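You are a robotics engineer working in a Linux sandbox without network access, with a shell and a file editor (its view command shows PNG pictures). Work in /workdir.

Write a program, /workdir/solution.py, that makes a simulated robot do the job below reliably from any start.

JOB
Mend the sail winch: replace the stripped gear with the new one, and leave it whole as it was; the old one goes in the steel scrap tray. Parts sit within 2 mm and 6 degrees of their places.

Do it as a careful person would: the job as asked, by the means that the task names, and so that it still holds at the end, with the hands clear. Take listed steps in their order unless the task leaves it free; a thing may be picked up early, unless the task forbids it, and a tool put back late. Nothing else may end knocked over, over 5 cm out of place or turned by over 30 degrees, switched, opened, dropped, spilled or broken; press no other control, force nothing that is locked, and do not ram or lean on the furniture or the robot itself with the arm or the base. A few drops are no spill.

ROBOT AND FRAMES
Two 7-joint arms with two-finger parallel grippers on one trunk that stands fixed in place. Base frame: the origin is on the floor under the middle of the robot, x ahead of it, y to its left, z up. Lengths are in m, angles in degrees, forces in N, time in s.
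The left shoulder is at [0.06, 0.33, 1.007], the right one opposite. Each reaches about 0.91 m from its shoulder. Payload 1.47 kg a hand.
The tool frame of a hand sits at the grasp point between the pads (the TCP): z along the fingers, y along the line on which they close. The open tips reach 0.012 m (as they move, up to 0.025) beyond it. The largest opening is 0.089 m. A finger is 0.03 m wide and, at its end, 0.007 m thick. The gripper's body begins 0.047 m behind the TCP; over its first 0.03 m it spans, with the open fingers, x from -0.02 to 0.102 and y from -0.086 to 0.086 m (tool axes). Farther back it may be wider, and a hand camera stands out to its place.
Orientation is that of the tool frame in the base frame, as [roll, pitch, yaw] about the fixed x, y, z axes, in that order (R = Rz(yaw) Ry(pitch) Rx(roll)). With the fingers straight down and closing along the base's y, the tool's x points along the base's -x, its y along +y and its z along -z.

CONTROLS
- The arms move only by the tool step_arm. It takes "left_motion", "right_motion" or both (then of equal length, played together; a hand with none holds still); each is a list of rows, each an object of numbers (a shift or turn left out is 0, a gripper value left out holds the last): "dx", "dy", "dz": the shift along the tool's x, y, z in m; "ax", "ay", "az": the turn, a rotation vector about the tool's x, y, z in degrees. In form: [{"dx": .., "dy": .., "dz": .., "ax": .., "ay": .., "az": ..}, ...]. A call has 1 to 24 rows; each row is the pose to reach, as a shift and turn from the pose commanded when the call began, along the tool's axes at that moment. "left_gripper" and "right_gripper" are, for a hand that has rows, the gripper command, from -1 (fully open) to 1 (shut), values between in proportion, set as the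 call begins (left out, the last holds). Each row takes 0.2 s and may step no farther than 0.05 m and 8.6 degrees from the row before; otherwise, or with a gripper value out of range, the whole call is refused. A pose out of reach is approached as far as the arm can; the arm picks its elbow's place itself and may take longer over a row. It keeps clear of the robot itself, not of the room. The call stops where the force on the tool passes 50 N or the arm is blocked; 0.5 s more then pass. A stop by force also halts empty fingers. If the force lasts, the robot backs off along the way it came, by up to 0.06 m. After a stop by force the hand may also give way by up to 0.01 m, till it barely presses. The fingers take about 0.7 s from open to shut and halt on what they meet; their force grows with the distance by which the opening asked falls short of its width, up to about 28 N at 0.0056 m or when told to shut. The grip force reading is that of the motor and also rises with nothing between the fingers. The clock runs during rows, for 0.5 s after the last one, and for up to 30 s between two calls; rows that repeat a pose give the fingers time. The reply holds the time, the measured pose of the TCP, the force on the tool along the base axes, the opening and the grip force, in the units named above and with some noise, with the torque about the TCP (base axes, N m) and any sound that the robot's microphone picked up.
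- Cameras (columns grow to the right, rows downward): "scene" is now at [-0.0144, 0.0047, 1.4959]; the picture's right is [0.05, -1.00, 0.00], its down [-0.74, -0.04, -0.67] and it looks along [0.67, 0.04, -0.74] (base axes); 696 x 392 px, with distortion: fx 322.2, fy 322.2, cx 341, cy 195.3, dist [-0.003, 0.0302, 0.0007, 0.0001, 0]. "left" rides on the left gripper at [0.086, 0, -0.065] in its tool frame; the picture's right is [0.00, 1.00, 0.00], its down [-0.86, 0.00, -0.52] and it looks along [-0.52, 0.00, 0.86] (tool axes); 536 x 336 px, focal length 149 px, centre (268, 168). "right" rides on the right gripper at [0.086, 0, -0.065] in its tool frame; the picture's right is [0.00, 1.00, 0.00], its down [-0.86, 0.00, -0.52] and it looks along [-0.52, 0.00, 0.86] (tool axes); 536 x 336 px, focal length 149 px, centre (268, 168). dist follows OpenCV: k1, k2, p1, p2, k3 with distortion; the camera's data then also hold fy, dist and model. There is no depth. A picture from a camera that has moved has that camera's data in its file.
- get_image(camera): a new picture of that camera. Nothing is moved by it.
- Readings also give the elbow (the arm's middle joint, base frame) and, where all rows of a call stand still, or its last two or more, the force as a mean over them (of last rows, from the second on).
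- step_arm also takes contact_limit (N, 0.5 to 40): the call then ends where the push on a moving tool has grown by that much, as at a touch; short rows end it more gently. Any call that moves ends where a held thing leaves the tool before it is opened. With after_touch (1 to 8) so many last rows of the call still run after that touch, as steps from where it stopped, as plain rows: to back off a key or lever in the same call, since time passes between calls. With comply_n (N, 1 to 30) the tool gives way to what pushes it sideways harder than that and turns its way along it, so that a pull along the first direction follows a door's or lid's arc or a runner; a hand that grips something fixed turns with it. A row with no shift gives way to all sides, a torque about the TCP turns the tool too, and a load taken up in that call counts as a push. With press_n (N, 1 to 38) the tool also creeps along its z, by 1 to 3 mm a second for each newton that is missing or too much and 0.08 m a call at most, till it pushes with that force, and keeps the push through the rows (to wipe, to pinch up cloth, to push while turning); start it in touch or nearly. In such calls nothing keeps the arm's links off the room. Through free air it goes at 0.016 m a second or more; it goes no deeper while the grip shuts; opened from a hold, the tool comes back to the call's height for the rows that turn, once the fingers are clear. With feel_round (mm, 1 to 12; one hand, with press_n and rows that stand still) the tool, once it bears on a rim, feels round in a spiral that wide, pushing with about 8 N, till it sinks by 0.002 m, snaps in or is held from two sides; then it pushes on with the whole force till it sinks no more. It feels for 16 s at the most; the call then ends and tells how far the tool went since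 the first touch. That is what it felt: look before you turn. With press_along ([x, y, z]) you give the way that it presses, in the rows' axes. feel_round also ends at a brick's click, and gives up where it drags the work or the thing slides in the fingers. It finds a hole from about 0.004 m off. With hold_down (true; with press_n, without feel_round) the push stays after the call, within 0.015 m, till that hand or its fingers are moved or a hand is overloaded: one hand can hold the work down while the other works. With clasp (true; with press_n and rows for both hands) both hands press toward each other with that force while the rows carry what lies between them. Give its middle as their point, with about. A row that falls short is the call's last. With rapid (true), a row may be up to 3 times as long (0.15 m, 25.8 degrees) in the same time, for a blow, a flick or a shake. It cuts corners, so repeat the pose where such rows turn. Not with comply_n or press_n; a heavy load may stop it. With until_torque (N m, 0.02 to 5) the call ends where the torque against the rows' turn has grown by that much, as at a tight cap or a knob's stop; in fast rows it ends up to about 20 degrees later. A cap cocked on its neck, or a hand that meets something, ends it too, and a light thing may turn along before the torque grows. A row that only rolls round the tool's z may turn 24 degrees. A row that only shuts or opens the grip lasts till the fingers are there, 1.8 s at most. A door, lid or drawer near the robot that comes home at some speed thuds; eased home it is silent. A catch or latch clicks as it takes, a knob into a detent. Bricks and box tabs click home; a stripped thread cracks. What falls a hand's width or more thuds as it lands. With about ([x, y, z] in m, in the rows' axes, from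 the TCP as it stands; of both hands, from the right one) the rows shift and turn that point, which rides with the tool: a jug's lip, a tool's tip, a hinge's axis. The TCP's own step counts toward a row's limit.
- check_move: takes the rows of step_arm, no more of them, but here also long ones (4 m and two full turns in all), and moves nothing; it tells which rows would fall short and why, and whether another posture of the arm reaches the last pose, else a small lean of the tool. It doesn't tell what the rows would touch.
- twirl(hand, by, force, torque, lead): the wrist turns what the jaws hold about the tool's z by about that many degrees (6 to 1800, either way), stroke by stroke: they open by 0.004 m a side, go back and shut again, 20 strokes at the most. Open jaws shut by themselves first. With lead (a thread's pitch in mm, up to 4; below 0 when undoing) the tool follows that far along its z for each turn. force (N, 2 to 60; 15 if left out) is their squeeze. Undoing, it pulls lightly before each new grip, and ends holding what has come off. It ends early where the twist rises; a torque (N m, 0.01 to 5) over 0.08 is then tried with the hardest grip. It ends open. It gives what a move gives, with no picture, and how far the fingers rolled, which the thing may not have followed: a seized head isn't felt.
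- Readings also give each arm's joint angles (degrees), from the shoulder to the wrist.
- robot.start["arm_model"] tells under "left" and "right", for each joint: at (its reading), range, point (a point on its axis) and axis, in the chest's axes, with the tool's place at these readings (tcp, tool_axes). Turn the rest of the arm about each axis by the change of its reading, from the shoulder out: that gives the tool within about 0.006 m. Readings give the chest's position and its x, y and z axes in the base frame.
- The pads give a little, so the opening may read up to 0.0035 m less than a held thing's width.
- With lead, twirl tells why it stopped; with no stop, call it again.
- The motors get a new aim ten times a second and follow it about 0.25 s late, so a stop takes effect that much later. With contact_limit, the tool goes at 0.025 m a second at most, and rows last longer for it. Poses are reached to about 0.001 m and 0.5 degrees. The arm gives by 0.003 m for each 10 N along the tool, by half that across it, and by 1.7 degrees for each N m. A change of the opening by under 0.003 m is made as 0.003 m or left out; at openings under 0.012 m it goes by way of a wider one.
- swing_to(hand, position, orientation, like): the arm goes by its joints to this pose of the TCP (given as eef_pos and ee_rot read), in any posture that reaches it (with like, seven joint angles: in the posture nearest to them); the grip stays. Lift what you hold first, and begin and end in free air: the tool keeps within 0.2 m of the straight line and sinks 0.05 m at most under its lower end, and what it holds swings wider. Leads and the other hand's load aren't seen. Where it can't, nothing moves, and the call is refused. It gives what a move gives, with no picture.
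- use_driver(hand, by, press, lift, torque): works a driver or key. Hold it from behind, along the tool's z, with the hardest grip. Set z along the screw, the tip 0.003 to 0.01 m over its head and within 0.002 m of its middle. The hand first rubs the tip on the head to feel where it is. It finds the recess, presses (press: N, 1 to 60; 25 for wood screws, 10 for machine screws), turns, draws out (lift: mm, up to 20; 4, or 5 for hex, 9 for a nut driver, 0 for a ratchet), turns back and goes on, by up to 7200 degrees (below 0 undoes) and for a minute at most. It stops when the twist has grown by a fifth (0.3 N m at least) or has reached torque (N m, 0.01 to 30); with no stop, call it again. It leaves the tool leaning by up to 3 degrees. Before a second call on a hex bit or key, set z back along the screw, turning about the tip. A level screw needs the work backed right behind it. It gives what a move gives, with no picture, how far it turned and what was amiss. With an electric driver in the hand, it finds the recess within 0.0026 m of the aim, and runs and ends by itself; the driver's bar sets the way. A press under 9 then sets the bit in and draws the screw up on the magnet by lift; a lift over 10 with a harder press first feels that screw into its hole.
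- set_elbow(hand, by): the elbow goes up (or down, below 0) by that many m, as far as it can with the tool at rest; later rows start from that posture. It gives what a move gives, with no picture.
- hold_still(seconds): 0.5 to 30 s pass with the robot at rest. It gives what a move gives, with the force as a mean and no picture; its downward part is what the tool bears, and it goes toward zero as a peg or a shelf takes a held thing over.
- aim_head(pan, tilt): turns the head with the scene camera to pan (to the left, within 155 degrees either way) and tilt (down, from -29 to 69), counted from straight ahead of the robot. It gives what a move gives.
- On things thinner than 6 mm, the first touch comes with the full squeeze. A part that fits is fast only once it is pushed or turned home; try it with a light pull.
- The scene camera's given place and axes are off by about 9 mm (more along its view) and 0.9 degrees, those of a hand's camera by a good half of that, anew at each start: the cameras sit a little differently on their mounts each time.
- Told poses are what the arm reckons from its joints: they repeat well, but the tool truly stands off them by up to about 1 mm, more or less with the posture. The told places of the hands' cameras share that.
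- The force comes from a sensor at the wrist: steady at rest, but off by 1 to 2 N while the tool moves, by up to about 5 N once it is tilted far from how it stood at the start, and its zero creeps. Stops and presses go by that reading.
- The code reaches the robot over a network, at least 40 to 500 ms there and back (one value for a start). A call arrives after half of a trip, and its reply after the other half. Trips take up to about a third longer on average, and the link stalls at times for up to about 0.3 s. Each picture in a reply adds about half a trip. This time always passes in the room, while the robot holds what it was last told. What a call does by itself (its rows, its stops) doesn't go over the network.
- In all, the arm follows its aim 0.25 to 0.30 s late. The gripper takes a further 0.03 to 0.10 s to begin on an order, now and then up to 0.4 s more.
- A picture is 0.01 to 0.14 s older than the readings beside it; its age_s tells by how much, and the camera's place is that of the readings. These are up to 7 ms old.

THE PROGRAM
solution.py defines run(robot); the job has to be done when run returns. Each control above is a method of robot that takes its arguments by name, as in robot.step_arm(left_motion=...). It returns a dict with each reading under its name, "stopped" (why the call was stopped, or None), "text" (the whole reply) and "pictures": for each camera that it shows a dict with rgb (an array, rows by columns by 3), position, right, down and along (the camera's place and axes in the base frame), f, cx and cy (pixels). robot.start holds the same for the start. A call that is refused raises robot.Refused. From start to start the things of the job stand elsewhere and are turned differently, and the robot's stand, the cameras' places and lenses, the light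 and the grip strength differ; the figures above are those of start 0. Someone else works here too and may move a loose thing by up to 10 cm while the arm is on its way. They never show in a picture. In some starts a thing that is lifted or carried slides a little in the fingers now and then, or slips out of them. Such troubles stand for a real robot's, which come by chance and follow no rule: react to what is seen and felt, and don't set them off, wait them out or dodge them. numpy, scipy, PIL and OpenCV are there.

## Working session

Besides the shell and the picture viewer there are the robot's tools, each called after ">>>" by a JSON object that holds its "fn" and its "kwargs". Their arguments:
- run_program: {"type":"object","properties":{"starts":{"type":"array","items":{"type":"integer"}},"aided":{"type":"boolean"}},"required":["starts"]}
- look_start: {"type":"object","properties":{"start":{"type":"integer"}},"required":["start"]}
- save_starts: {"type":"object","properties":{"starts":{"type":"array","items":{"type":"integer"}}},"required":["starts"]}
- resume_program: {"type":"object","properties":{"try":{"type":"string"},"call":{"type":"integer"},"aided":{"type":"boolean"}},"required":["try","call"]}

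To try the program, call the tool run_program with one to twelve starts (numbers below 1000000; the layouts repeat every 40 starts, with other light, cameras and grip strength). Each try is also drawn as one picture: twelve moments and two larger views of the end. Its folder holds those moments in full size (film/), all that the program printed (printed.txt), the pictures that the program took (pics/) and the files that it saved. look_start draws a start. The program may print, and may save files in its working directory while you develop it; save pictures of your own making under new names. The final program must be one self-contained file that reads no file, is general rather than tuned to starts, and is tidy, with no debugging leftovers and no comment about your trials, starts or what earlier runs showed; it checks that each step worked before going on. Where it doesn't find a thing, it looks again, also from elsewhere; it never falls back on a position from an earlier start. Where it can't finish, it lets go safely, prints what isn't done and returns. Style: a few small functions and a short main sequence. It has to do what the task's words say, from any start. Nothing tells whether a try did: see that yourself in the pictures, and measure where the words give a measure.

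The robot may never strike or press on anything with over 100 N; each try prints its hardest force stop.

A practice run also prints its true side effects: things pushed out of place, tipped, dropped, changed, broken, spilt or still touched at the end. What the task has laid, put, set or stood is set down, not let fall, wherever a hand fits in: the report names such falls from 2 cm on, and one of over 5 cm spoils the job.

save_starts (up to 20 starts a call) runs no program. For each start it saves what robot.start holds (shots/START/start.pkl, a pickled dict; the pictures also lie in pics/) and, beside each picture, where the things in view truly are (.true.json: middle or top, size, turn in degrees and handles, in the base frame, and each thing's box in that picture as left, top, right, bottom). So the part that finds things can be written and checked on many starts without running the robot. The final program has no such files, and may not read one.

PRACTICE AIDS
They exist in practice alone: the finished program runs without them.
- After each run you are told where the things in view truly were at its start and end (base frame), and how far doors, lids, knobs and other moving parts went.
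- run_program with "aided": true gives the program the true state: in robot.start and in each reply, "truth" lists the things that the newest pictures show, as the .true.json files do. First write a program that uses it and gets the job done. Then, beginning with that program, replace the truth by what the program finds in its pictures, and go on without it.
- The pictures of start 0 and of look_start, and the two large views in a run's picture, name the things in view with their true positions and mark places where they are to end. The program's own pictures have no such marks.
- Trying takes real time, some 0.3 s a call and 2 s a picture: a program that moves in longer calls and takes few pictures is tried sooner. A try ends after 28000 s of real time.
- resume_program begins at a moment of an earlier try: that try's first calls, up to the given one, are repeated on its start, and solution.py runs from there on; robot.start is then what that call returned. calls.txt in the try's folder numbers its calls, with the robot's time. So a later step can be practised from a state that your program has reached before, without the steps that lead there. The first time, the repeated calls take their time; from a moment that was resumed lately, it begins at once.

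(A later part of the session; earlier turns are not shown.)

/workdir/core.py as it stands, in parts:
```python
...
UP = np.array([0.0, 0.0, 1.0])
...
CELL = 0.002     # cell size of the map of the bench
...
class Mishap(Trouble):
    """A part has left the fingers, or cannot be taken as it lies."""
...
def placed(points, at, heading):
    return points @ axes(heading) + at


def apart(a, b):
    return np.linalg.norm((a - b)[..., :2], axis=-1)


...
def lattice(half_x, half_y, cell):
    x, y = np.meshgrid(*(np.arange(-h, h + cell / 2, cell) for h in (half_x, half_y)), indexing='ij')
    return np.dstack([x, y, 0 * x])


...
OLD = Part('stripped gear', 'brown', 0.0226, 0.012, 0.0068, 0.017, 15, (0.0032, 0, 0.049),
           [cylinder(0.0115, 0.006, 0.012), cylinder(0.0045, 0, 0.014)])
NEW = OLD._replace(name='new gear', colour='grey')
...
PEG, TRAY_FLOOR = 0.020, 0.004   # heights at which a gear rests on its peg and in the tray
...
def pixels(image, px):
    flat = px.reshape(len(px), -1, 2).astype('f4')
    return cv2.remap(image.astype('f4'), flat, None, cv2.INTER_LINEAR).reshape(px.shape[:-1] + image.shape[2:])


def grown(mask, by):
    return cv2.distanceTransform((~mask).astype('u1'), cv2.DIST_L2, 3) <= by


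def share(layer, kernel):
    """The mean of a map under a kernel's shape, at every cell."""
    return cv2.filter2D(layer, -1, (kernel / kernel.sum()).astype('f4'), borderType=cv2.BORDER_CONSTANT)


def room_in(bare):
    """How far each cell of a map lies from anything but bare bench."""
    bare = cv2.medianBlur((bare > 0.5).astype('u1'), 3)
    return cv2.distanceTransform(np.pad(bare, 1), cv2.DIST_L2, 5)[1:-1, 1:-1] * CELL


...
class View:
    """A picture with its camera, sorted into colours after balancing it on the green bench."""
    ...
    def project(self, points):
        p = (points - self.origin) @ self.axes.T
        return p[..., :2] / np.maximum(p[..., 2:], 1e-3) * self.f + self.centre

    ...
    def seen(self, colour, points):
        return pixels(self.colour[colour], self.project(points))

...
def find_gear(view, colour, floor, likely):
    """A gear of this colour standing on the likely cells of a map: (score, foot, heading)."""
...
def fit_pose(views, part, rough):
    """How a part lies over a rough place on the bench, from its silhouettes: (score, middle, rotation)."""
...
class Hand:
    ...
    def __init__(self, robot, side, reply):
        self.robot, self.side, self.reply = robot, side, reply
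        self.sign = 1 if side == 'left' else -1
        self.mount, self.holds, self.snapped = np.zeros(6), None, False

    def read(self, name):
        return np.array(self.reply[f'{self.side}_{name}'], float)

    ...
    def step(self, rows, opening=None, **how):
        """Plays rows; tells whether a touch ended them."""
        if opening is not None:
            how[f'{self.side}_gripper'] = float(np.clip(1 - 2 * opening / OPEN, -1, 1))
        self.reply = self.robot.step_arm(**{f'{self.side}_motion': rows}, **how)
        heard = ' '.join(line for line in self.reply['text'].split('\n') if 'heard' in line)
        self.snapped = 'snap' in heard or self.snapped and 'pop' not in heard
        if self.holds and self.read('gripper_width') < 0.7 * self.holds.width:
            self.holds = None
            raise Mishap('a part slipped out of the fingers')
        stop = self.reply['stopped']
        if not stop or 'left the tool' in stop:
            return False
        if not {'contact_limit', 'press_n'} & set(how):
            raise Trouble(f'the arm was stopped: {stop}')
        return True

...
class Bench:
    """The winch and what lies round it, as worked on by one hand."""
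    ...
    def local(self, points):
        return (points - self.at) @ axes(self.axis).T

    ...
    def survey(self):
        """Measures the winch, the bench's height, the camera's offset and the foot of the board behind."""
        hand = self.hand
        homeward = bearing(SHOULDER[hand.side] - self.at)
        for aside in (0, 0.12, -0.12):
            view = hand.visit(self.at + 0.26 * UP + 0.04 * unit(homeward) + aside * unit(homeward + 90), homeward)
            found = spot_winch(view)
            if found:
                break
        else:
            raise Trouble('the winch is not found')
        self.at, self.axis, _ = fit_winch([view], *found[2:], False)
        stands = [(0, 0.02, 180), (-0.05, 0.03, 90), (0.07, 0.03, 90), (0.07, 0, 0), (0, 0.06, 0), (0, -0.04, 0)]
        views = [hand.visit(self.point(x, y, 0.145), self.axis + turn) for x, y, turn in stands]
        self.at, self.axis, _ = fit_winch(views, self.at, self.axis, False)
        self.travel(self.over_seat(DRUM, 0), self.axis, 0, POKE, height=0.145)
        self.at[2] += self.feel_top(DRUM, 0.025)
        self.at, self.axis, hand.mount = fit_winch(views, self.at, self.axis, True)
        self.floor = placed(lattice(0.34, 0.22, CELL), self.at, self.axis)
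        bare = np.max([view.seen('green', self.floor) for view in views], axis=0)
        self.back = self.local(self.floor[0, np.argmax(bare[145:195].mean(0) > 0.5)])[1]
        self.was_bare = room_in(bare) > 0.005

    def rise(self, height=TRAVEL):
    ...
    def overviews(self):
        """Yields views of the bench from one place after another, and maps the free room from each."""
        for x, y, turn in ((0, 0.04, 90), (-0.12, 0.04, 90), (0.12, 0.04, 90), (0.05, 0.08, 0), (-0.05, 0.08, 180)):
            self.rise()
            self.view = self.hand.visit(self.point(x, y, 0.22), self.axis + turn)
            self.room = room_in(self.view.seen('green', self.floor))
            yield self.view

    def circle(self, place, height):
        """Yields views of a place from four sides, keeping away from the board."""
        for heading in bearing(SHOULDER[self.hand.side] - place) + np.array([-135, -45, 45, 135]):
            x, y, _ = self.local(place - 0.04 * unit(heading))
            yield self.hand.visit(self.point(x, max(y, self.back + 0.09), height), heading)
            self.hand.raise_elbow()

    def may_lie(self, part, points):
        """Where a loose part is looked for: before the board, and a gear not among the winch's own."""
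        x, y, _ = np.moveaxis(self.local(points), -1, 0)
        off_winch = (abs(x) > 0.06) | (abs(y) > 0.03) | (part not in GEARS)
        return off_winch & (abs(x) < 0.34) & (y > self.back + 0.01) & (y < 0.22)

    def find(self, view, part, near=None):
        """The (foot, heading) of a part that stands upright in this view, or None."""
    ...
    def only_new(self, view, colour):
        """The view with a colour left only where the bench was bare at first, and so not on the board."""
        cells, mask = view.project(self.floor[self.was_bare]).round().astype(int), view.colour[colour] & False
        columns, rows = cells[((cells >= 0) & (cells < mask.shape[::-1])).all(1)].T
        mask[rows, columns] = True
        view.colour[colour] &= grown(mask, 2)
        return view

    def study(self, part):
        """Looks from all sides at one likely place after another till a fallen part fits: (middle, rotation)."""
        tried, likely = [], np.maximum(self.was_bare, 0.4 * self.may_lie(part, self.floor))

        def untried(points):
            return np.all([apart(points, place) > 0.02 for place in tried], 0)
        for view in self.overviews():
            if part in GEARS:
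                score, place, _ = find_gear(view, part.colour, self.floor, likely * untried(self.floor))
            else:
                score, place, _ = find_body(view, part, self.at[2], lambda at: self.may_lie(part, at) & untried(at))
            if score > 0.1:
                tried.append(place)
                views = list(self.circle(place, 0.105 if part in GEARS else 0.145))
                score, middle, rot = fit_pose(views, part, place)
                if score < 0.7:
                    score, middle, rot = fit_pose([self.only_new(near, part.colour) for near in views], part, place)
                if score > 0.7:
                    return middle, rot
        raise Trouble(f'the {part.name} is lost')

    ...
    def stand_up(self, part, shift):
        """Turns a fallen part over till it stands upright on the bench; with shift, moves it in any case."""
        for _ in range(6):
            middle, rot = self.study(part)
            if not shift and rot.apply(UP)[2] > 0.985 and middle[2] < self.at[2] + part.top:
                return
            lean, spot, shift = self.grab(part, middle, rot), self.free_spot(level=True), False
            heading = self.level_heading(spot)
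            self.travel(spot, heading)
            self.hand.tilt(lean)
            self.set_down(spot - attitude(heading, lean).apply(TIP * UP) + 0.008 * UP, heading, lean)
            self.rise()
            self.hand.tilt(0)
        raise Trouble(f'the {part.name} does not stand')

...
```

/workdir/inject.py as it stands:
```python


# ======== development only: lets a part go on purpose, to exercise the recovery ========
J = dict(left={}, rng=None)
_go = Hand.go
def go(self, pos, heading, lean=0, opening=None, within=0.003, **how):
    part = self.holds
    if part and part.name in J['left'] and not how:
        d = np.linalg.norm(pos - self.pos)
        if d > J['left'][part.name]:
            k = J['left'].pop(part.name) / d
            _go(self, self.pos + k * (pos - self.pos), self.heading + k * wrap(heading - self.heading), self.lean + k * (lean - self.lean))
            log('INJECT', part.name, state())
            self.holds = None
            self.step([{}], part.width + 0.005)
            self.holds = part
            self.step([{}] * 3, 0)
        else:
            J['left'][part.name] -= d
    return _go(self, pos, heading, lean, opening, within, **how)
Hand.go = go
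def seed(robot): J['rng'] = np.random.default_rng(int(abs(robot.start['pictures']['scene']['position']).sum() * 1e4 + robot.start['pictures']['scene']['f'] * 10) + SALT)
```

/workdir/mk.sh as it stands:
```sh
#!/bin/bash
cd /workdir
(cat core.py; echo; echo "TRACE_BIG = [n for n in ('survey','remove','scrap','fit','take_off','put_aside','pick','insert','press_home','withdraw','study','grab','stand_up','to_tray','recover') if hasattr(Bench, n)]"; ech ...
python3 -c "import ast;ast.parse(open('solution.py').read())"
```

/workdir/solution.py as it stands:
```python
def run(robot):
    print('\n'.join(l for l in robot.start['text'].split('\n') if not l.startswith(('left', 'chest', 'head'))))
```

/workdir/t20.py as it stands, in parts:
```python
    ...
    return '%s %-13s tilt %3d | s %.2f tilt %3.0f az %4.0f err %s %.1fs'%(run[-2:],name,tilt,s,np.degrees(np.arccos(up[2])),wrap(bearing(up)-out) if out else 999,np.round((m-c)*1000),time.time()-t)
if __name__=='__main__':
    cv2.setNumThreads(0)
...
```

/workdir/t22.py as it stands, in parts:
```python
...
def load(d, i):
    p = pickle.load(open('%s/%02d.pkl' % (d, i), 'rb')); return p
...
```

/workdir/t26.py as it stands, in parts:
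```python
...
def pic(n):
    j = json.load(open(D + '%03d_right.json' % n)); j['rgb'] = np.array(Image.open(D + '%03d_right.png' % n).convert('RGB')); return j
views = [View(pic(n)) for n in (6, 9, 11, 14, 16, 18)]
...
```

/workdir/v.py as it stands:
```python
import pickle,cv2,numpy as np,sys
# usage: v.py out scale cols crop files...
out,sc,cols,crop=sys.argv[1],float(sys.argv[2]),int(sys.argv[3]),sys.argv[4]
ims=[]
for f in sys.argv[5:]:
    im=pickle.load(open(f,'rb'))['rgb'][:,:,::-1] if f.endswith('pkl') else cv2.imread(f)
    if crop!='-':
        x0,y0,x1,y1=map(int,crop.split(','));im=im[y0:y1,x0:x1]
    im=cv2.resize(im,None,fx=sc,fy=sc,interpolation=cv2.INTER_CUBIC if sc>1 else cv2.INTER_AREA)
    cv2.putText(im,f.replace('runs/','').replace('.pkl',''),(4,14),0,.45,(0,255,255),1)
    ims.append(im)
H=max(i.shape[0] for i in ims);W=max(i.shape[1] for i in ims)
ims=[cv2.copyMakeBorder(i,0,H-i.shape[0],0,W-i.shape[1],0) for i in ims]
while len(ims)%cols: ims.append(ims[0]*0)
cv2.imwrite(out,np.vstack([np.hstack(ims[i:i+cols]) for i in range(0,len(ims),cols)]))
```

>>> {"fn": "resume_program", "kwargs": {"try": "045_start226", "call": 114}}

```text
start 226: the program ran to its end; ended at 172 s after 0 calls; force stops 0; side effects: sw gear is still touched; picture: runs/047_start226/film.png
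truly, at the start (base frame, m): new gear middle [0.701, -0.411, 0.767], turned -66.0 degrees; gear cover middle [0.705, -0.23, 0.798], turned -90.0 degrees; winch drum middle [0.705, -0.209, 0.818], turned -90.0 degrees; steel scrap tray top [0.725, -0.07, 0.744], turned -90.0 degrees; battery hatch middle [0.632, 0.109, 0.751], turned -90.0 degrees; peg block middle [0.701, -0.411, 0.755], turned -66.0 degrees
truly, at the end (base frame, m): new gear middle [0.701, -0.411, 0.767], turned -66.0 degrees; gear cover middle [0.602, -0.32, 0.752], turned -90.0 degrees; winch drum middle [0.598, -0.224, 0.747], turned -90.0 degrees; stripped gear middle [0.725, -0.07, 0.751], turned -61.0 degrees; steel scrap tray top [0.725, -0.07, 0.744], turned -90.0 degrees; peg block middle [0.701, -0.411, 0.755], turned -66.0 degrees; leaflet middle [0.913, -0.318, 0.873], turned -98.0 degrees; steel scrap tray middle [0.725, -0.07, 0.75], turned -90.0 degrees
time: 171.6
right_eef_pos: [0.7004, -0.4086, 0.7922]
right_ee_rot: [180.0, 0.3, -90.1]
right_ft_force: [-0.4, 0.4, 0.3]
right_mean force: [-0.46, 0.26, 0.33]
right_torque: [-0.08, -0.06, -0.01]
right_gripper_width: 0.0228
right_finger_force: 27.5
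right_joint angles: [-22.2, 47.7, 21.3, 79.6, -18.4, 56.3, 93.1]
right_elbow: [0.2979, -0.4072, 1.1679]
right joints allow a turn about the tool's z of: [110.0, -290.0]
```

>>> {"fn": "resume_program", "kwargs": {"try": "045_start226", "call": 115}}

```text
start 226: the program ran to its end; ended at 173 s after 0 calls; force stops 0; side effects: sw gear is still touched; picture: runs/048_start226/film.png
truly, at the start (base frame, m): new gear middle [0.701, -0.411, 0.767], turned -66.0 degrees; gear cover middle [0.705, -0.23, 0.798], turned -90.0 degrees; winch drum middle [0.705, -0.209, 0.818], turned -90.0 degrees; steel scrap tray top [0.725, -0.07, 0.744], turned -90.0 degrees; battery hatch middle [0.632, 0.109, 0.751], turned -90.0 degrees; peg block middle [0.701, -0.411, 0.755], turned -66.0 degrees
truly, at the end (base frame, m): new gear middle [0.7, -0.411, 0.792], turned -66.0 degrees; gear cover middle [0.602, -0.32, 0.752], turned -90.0 degrees; winch drum middle [0.598, -0.224, 0.747], turned -90.0 degrees; stripped gear middle [0.725, -0.07, 0.751], turned -61.0 degrees; steel scrap tray top [0.725, -0.07, 0.744], turned -90.0 degrees; peg block middle [0.701, -0.411, 0.755], turned -66.0 degrees; leaflet middle [0.913, -0.318, 0.873], turned -98.0 degrees; steel scrap tray middle [0.725, -0.07, 0.75], turned -90.0 degrees
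time: 173.3
right_eef_pos: [0.6995, -0.4089, 0.8162]
right_ee_rot: [179.8, -0.2, -90.1]
right_ft_force: [-0.5, 0.4, 0.1]
right_torque: [-0.07, -0.07, -0.01]
right_gripper_width: 0.0228
right_finger_force: 27.7
right_joint angles: [-22.0, 45.4, 21.3, 79.1, -17.8, 58.9, 92.8]
right_elbow: [0.293, -0.4038, 1.178]
right joints allow a turn about the tool's z of: [110.0, -290.0]
```

>>> {"fn": "resume_program", "kwargs": {"try": "045_start226", "call": 116}}

```text
start 226: the program ran to its end; ended at 175 s after 0 calls; force stops 0; side effects: sw gear is still touched; picture: runs/049_start226/film.png
truly, at the start (base frame, m): new gear middle [0.701, -0.411, 0.767], turned -66.0 degrees; gear cover middle [0.705, -0.23, 0.798], turned -90.0 degrees; winch drum middle [0.705, -0.209, 0.818], turned -90.0 degrees; steel scrap tray top [0.725, -0.07, 0.744], turned -90.0 degrees; battery hatch middle [0.632, 0.109, 0.751], turned -90.0 degrees; peg block middle [0.701, -0.411, 0.755], turned -66.0 degrees
truly, at the end (base frame, m): new gear middle [0.7, -0.412, 0.841], turned -66.0 degrees; gear cover middle [0.602, -0.32, 0.752], turned -90.0 degrees; winch drum middle [0.598, -0.224, 0.747], turned -90.0 degrees; stripped gear middle [0.725, -0.07, 0.751], turned -61.0 degrees; steel scrap tray top [0.725, -0.07, 0.744], turned -90.0 degrees; peg block middle [0.701, -0.411, 0.755], turned -66.0 degrees; leaflet middle [0.913, -0.318, 0.873], turned -98.0 degrees; steel scrap tray middle [0.725, -0.07, 0.75], turned -90.0 degrees
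time: 174.5
right_eef_pos: [0.6995, -0.4092, 0.8657]
right_ee_rot: [179.8, -0.2, -90.1]
right_ft_force: [-0.4, 0.4, -0.4]
right_torque: [-0.06, -0.04, -0.01]
right_gripper_width: 0.0228
right_finger_force: 27.7
right_joint angles: [-21.9, 41.9, 21.6, 76.4, -16.0, 64.9, 91.6]
right_elbow: [0.283, -0.3978, 1.192]
right joints allow a turn about the tool's z of: [90.0, -280.0]
```

```bash
cd /workdir && P=runs/045_start226/pics; python3 v.py /tmp/a.png 0.6 4 - $P/{150,153,156,159,163,168,170,174,177,180,185,187,191,194,197,203,205,209,212,215,220,223,226,230}_right.png; grep SURVEY runs/046_start226/log.txt
```

```text
SURVEY [ 0.7041 -0.2287  0.7392] 89.88802096400697 [ 5.64 -0.72 13.69  0.01 -0.53 -0.83] back -0.12399999999999997
SURVEYERR [ 1.3  1.  -0.8] -0.11
```

View /tmp/a.png

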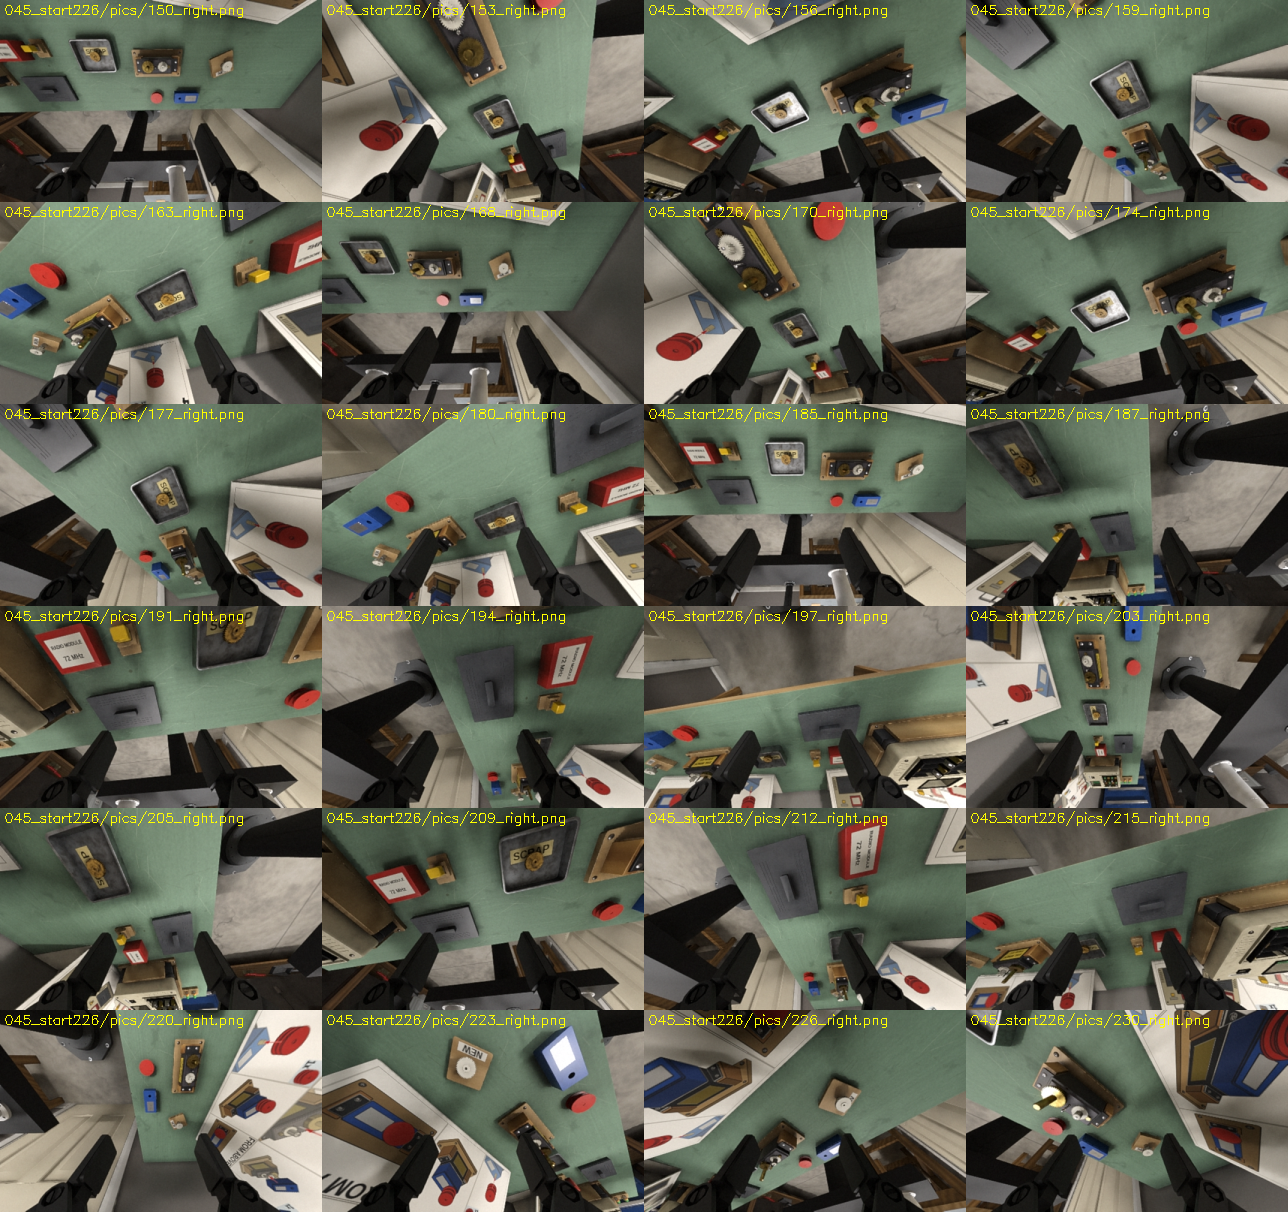

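```bash
cd /workdir && cat > t226.py <<'EOF'
import json,sys,glob,pickle
from core import *
np.set_printoptions(precision=3,suppress=True,linewidth=200)
P='runs/045_start226/pics/'
mount=np.array([5.64,-0.72,13.69,0.01,-0.53,-0.83])
def V(n):
    d=json.load(open(P+'%03d_right.json'%n)); d['rgb']=cv2.imread(P+'%03d_right.png'%n)[:,:,::-1].copy(); return View(d,mount)
b=Bench(None,np.array([0.7041,-0.2287,0.7392])); b.axis=89.888; b.back=-0.124
b.floor=placed(lattice(0.34,0.22,CELL),b.at,b.axis)
bare=np.max([V(n).seen('green',b.floor) for n in (7,10,13,15,18,20)],0); b.was_bare=room_in(bare)>0.005
if __name__=='__main__':
  likely=np.maximum(b.was_bare,0.4*b.may_lie(NEW,b.floor))
  peg=np.array([0.7,-0.411,0.7392])
  for n in (144,150,168,185,203,220):
    v=V(n)
    s,p,_=find_gear(v,'grey',b.floor,likely); s2,p2,_=find_gear(v,'grey',b.floor,likely*(apart(b.floor,peg)<0.04))
    s3,p3,_=find_gear(v,'white',b.floor,likely)
    print(n,'%.2f'%s,b.local(p),'| peg %.2f'%s2,b.local(p2),'| white %.2f'%s3,b.local(p3),b.find(v,NEW))
  views=[V(n) for n in (223,226,230,233)]
  for rough in (p2,peg,peg+0.02*UP):
    s,m,r=fit_pose(views,NEW,rough); print('%.2f'%s,b.local(m),r.apply(UP))
EOF
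python3 t226.py; P=runs/045_start226/pics; python3 v.py /tmp/a.png 1.1 2 - $P/{223,226,230,233}_right.png; ls *.py
```

```text
144 0.70 [ 0.124 -0.048  0.   ] | peg 0.30 [-0.196  0.008  0.   ] | white 0.58 [ 0.125 -0.048  0.   ] (array([ 0.699, -0.41 ,  0.759]), 0)
150 0.71 [ 0.124 -0.048  0.   ] | peg 0.31 [-0.196  0.008  0.   ] | white 0.59 [ 0.125 -0.048  0.   ] (array([ 0.7  , -0.409,  0.759]), 0)
168 0.66 [ 0.124 -0.05   0.   ] | peg 0.29 [-0.186  0.006  0.   ] | white 0.37 [0.039 0.158 0.   ] (array([ 0.7  , -0.409,  0.759]), 0)
185 0.70 [ 0.122 -0.048  0.   ] | peg 0.30 [-0.208  0.008  0.   ] | white 0.67 [ 0.122 -0.047  0.   ] (array([ 0.699, -0.411,  0.759]), 0)
203 0.74 [ 0.124 -0.048  0.   ] | peg 0.00 [-0.16  -0.024  0.   ] | white 0.45 [ 0.121 -0.142  0.   ] None
220 0.39 [-0.094 -0.108  0.   ] | peg 0.29 [-0.2   -0.004  0.   ] | white 0.39 [-0.093 -0.112  0.   ] (array([ 0.7  , -0.407,  0.759]), 0)
0.78 [-0.18   0.004  0.031] [-0.13  -0.315 -0.94 ]
0.77 [-0.181  0.004  0.029] [0.111 0.309 0.945]
0.77 [-0.181  0.004  0.029] [0.11  0.303 0.947]
aided.py
cal.py
core.py
core_v1.py
core_v2.py
core_v3.py
core_v4.py
core_v5.py
core_v6.py
crop.py
crop2.py
crop3.py
data.py
e1.py
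e2.py
e3.py
e4.py
e5.py
e6.py
e7.py
e8.py
inh.py
inject.py
lib0.py
m.py
pose.py
solution.py
t1.py
t2.py
t20.py
t21.py
t22.py
t226.py
t23.py
t24.py
t25.py
t26.py
t3.py
t4.py
t5.py
t6.py
t7.py
t8.py
t9.py
tab.py
tail.py
v.py
vis.py
x1.py
x2.py
x3.py
x4.py
x5.py
x6.py
x7.py
x8.py
x9.py
```

View /tmp/a.png

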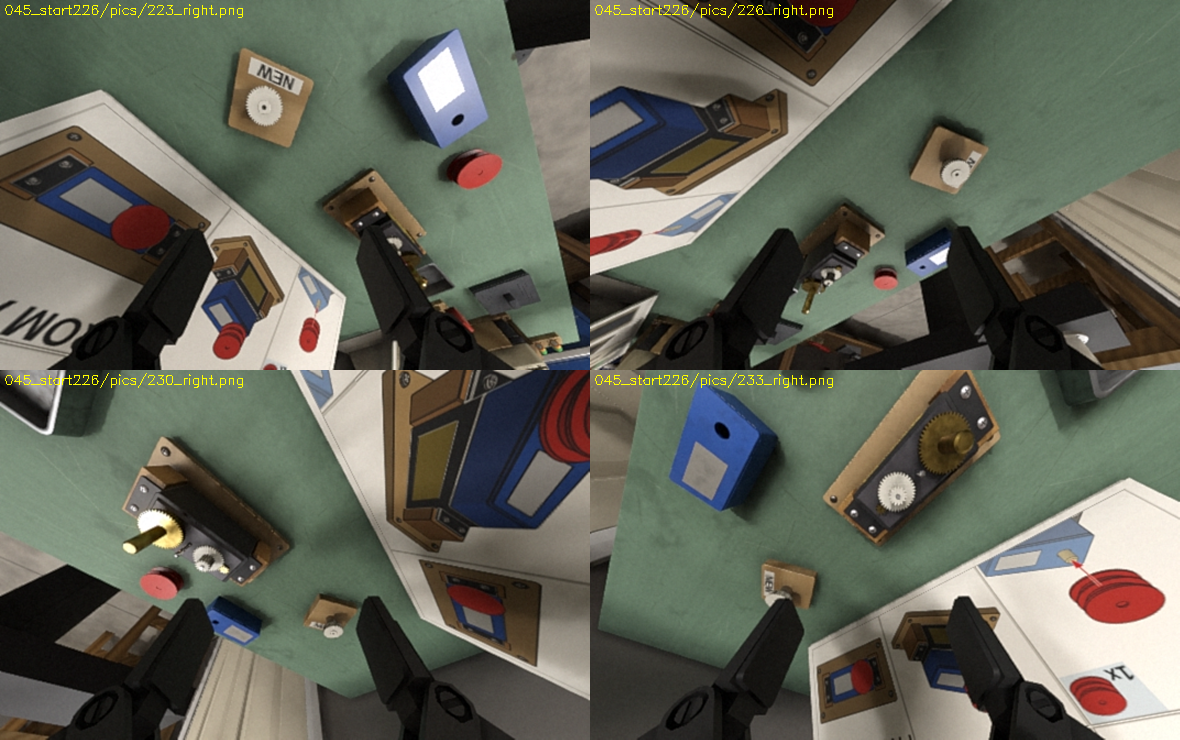

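```bash
cd /workdir && cat > t227.py <<'EOF'
from t226 import *
def show(m): return (np.dstack([m.T[:, ::-1]]*3)*255).astype('u1')
vs=[V(n) for n in (7,10,13,15,18,20)]
ims=[show(v.seen('green',b.floor)) for v in vs]
o=V(31)
ims+= [show(b.was_bare*1.0), show(o.seen('green',b.floor)), show(o.seen('grey',b.floor)), pixels(o.rgb,o.project(b.floor)).transpose(1,0,2)[:,::-1,::-1].astype('u1'),
  show(1.0*(room_in(bare*(1-o.seen('grey',b.floor)))>0.005)), show(1.0*(room_in(np.sort([v.seen('green',b.floor) for v in vs],0)[-2])>0.005))]
ims=[cv2.copyMakeBorder(np.ascontiguousarray(i),2,2,2,2,0,value=(0,0,255)) for i in ims]
cv2.imwrite('/tmp/a.png',np.vstack([np.hstack(ims[i:i+3]) for i in range(0,12,3)]))
EOF
python3 t227.py; cat x6.py; cat sm.sh; ls runs | awk -F_ '{print $1}' | uniq -c | tr '\n' ' '
```

```text
SALT = 3
_main = run
def run(robot):
    seed(robot); rng = J['rng']
    part = (DRUM, COVER, DRUM, COVER, OLD)[rng.integers(5)]
    J['left'] = {part.name: rng.uniform(0.05, 0.12) if part is OLD else rng.uniform(0.04, 0.13)}
    _main(robot)
#!/bin/bash
# short summary of logs
for d in "$@"; do echo "== $d $(grep -h SURVEYERR $d/log.txt | cut -c10-) picks=$(grep -c '> pick' $d/log.txt) felt=$(grep -c feel_round $d/log.txt) $(tail -1 $d/log.txt | cut -c1-10) elbow $(grep -oE 'e=\[[^]]*\]' $d/log.txt | tr -d 'e=[]' | awk 'NR==1{a=b=$1} {if($1<a)a=$1; if($1>b)b=$1} END{print a,b}')"
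grep -hE '^ *! (fit|remove|scrap|pick|insert|seize|grab|study|put_aside|to_tray|take_off|survey|set_down)|< find None|< tray None|grip False|seize False|insert False|press_home False|Traceback|LANDED|INJECT|POSE|FIT.*score 0.[0-6]|crack|leant|passed|blocked' $d/log.txt | tr -s ' ' | sed -e 's/ h=.*//' -e "s/Mishap('a part slipped out of the fingers')/slip/" | cut -c1-120 | uniq | head -${N:-8}; cat $d/printed.txt 2>/dev/null | head -5; done
      1 002       1 004       1 005       1 006       1 007       1 008       1 009       1 010       1 011       1 012       1 013       8 014       4 015      12 016      12 017      12 018       1 019       3 020       6 021       8 022       5 023       6 024      12 025      12 026      12 027       8 028       3 029       8 030       1 031      12 032       4 033       8 034       5 035      12 036       1 037       1 038       1 039       1 040       1 041       8 042      12 043       1 044      12 045       1 046       1 047       1 048       1 049 
```

View /tmp/a.png

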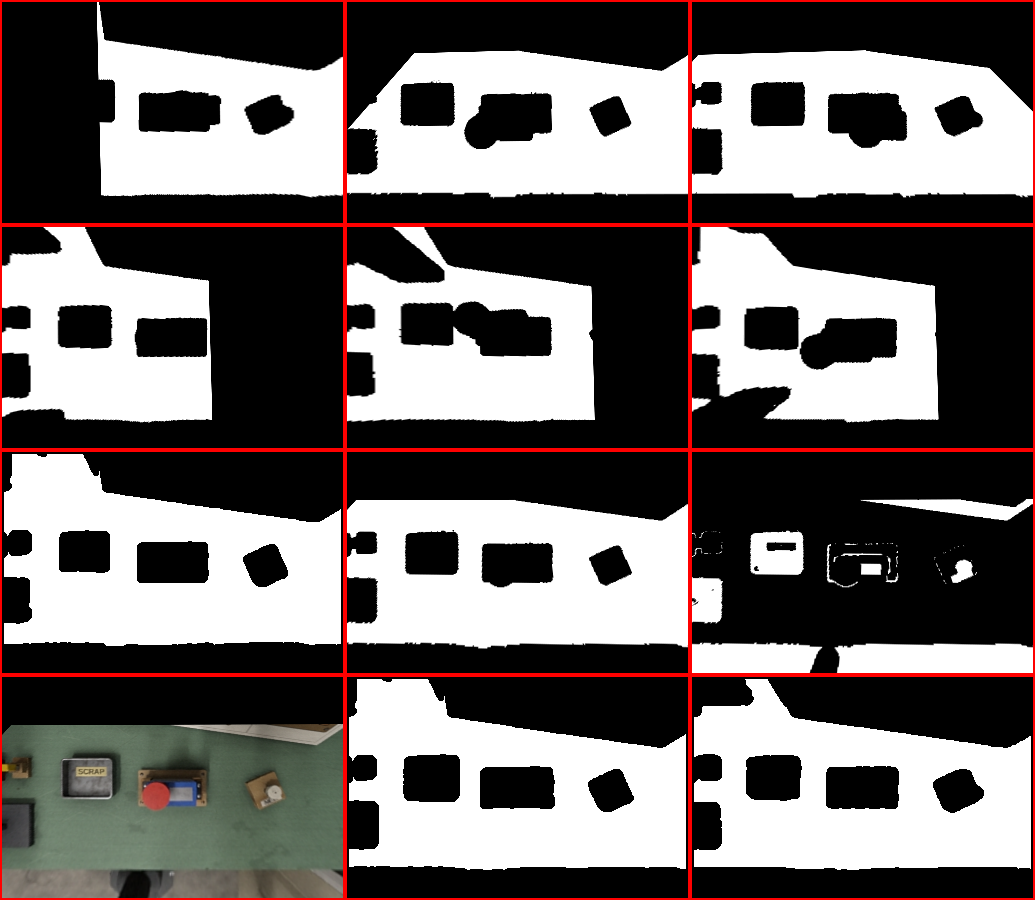

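```bash
cd /workdir && cat > t227.py <<'EOF'
from t226 import *
def show(m): return (np.dstack([m.T[:, ::-1]]*3)*255).astype('u1')
ims=[]
r = np.linalg.norm(lattice(0.03, 0.03, CELL), axis=-1)
for n in (150,185):
    o=V(n); face=b.floor+0.012*UP
    g=sum(o.seen(c, face) for c in ('green', 'brown', 'yellow'))
    sc=share(o.seen('grey',face), r < 0.0105) * share(g, abs(r - 0.022) < 0.008)
    pic=pixels(o.rgb,o.project(face)).transpose(1,0,2)[:,::-1,::-1].astype('u1').copy()
    pic[~b.was_bare.T[:,::-1]&grown(b.was_bare,1).T[:,::-1]]=(255,0,255)
    ims+=[pic,show(o.seen('grey',face)),show(np.clip(sc,0,1)),show(o.seen('white',face))]
ims=[cv2.resize(cv2.copyMakeBorder(np.ascontiguousarray(i[40:200]),2,2,2,2,0,value=(0,0,255)),None,fx=1.8,fy=1.8) for i in ims]
cv2.imwrite('/tmp/a.png',np.vstack([np.hstack(ims[i:i+2]) for i in range(0,8,2)]))
EOF
python3 t227.py
```

```text
(no output)
```

View /tmp/a.png

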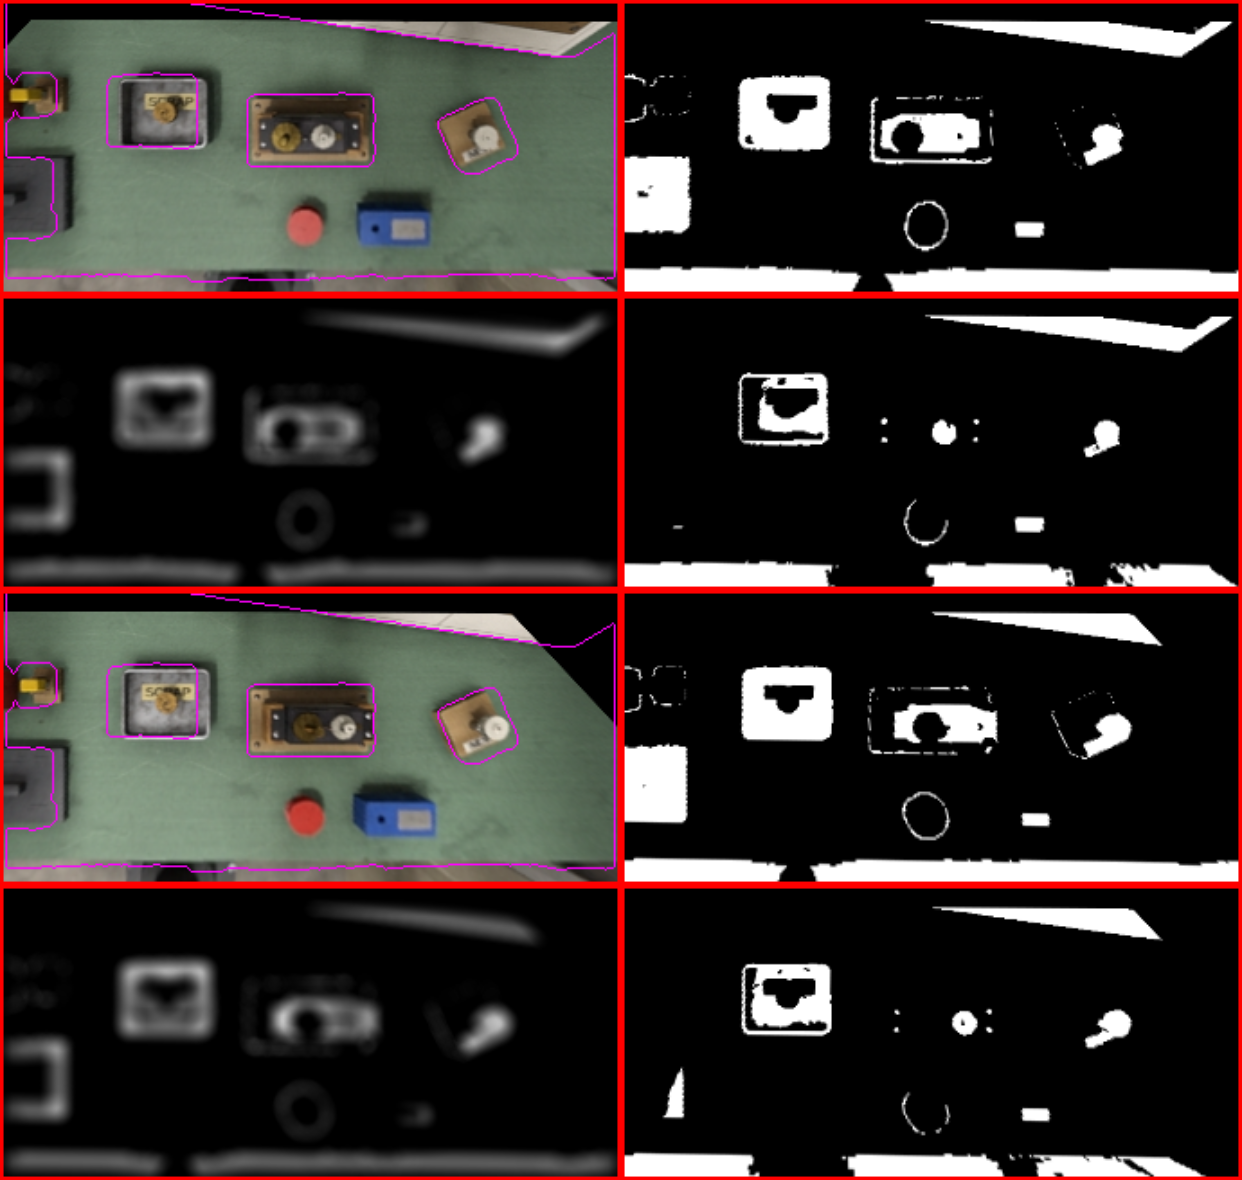

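```bash
cd /workdir && cat > t228.py <<'EOF'
import glob,pickle,os
from core import *
res=[]
for d in sorted(glob.glob('runs/0[2-4]*')):
    fs=sorted(glob.glob(d+'/[0-9][0-9].pkl'))
    if len(fs)<20 or not os.path.exists(d+'/log.txt') or os.path.getsize(d+'/printed.txt')>5: continue
    for tag,f in (('full',fs[7]),('empty',fs[-1])):
        p=pickle.load(open(f,'rb'))
        if 'at' not in p or p.get('back') is None: continue
        v=View(p,p['mount']); b=Bench(None,p['at']); b.axis=p['axis']; b.back=p['back']
        b.floor=placed(lattice(0.34,0.22,CELL),b.at,b.axis)
        s,foot,_=find_gear(v,'white',b.floor+PEG*UP,b.may_lie(NEW,b.floor))
        br=v.seen('brown', foot - 0.008 * UP + lattice(0.024, 0.024, CELL)).mean()
        r=b.find(v,NEW); on=bool(r) and r[0][2]>b.at[2]+PEG/2
        res.append((tag,on,s,br,f))
for tag in ('full','empty'):
    R=[r for r in res if r[0]==tag]; print(tag,len(R),'on peg',sum(r[1] for r in R), 'scores where brown', np.percentile([r[2] for r in R if r[3]>=0.25],[0,5,50,95,100]).round(2))
    print([(r[4],round(r[2],2),round(r[3],2)) for r in R if r[1]!=(tag=='full')][:12])
EOF
python3 t228.py
```

```text
full 89 on peg 88 scores where brown [0.71 0.73 0.78 0.83 0.84]
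[('runs/044_start212/07.pkl', np.float32(0.67), np.float32(0.0))]
empty 89 on peg 11 scores where brown [0.45 0.48 0.54 0.63 0.71]
[('runs/021_start70/41.pkl', np.float32(0.71), np.float32(0.31)), ('runs/023_start70/30.pkl', np.float32(0.56), np.float32(0.39)), ('runs/024_start70/25.pkl', np.float32(0.57), np.float32(0.38)), ('runs/025_start108/25.pkl', np.float32(0.59), np.float32(0.48)), ('runs/026_start114/25.pkl', np.float32(0.62), np.float32(0.54)), ('runs/027_start131/26.pkl', np.float32(0.55), np.float32(0.55)), ('runs/029_start137/32.pkl', np.float32(0.62), np.float32(0.28)), ('runs/030_start138/31.pkl', np.float32(0.55), np.float32(0.37)), ('runs/032_start110/31.pkl', np.float32(0.58), np.float32(0.48)), ('runs/034_start108/41.pkl', np.float32(0.63), np.float32(0.52)), ('runs/042_start105/25.pkl', np.float32(0.56), np.float32(0.45))]
```

```bash
cd /workdir && python3 - <<'EOF'
s=open('core.py').read()
def rep(a,b):
    global s
    assert s.count(a)==1,(s.count(a),a)
    s=s.replace(a,b)
rep("""        self.mount, self.holds, self.snapped = np.zeros(6), None, False
""","""        self.mount, self.holds, self.snapped, self.last_held = np.zeros(6), None, False, self.pos
""")
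rep("""        if self.holds and self.read('gripper_width') < 0.7 * self.holds.width:
            self.holds = None
            raise Mishap('a part slipped out of the fingers')
""","""        if self.holds:
            self.last_held = self.pos
            if self.read('gripper_width') < 0.7 * self.holds.width:
                self.holds = None
                raise Mishap('a part slipped out of the fingers')
""")
rep("""        self.was_bare = room_in(bare) > 0.005
""","""        shiny = next(self.overviews()).seen('grey', self.floor + OLD.top * UP)   # steel can mirror the bench
        self.was_bare = room_in(bare - shiny) > 0.005
""")
rep("""        tried, likely = [], np.maximum(self.was_bare, 0.4 * self.may_lie(part, self.floor))
""","""        tried, likely = [], np.maximum(self.was_bare, 0.4 * self.may_lie(part, self.floor))
        likely /= 1 + apart(self.floor, self.hand.last_held) / 0.2
""")
rep("            if score > 0.1:\n                tried","            if score > 0.05:\n                tried")
rep("""            if not shift and rot.apply(UP)[2] > 0.985 and middle[2] < self.at[2] + part.top:
                return
""","""            level, height = rot.apply(UP)[2], middle[2] - self.at[2]
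            on_peg = part is NEW and abs(level) > 0.8 and height > PEG + 0.004
            if not shift and (on_peg or level > 0.985 and height < part.top):
                return
""")
open('core.py','w').write(s)
EOF
cat > x10.py <<'EOF'
SALT = 11
_main = run
_withdraw = Bench.withdraw
_pick = Bench.pick
def pick(self, part):
    r = _pick(self, part)
    if part is NEW and 'peg' not in J: J['peg'] = np.r_[self.hand.pos[:2], self.at[2]]
    return r
Bench.pick = pick
def withdraw(self):
    if 'peg' in J and not self.hand.holds:
        v = next(self.overviews())
        s, place, _ = find_gear(v, 'grey', self.floor, apart(self.floor, J['peg']) < 0.04)
        views = list(self.circle(place, 0.105))
        a = fit_pose(views, NEW, place)[0]; b = fit_pose([self.only_new(n, 'grey') for n in views], NEW, place)[0]
        print('LABEL cand %.2f fit %.2f %.2f' % (s, a, b))
    _withdraw(self)
Bench.withdraw = withdraw
def run(robot):
    seed(robot); rng = J['rng']
    J['left'] = {NEW.name: rng.uniform(0.002, 0.045)}
    _main(robot)
EOF
./mk.sh; cat inject.py x10.py >> solution.py; python3 - <<'EOF'
from t226 import *
b.was_bare=room_in(bare-V(31).seen('grey',b.floor+OLD.top*UP))>0.005
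peg=np.array([0.7,-0.411,0.7392])
likely=np.maximum(b.was_bare,0.4*b.may_lie(NEW,b.floor)); likely/=1+apart(b.floor,peg)/0.2
for n in (150,168,185,203,220):
    s,p,_=find_gear(V(n),'grey',b.floor,likely); print(n,'%.2f'%s,b.local(p))
EOF
```

```text
150 0.29 [-0.196  0.008  0.   ]
168 0.28 [-0.184  0.006  0.   ]
185 0.27 [-0.206  0.006  0.   ]
203 0.17 [ 0.118 -0.138  0.   ]
220 0.26 [-0.2   -0.004  0.   ]
```

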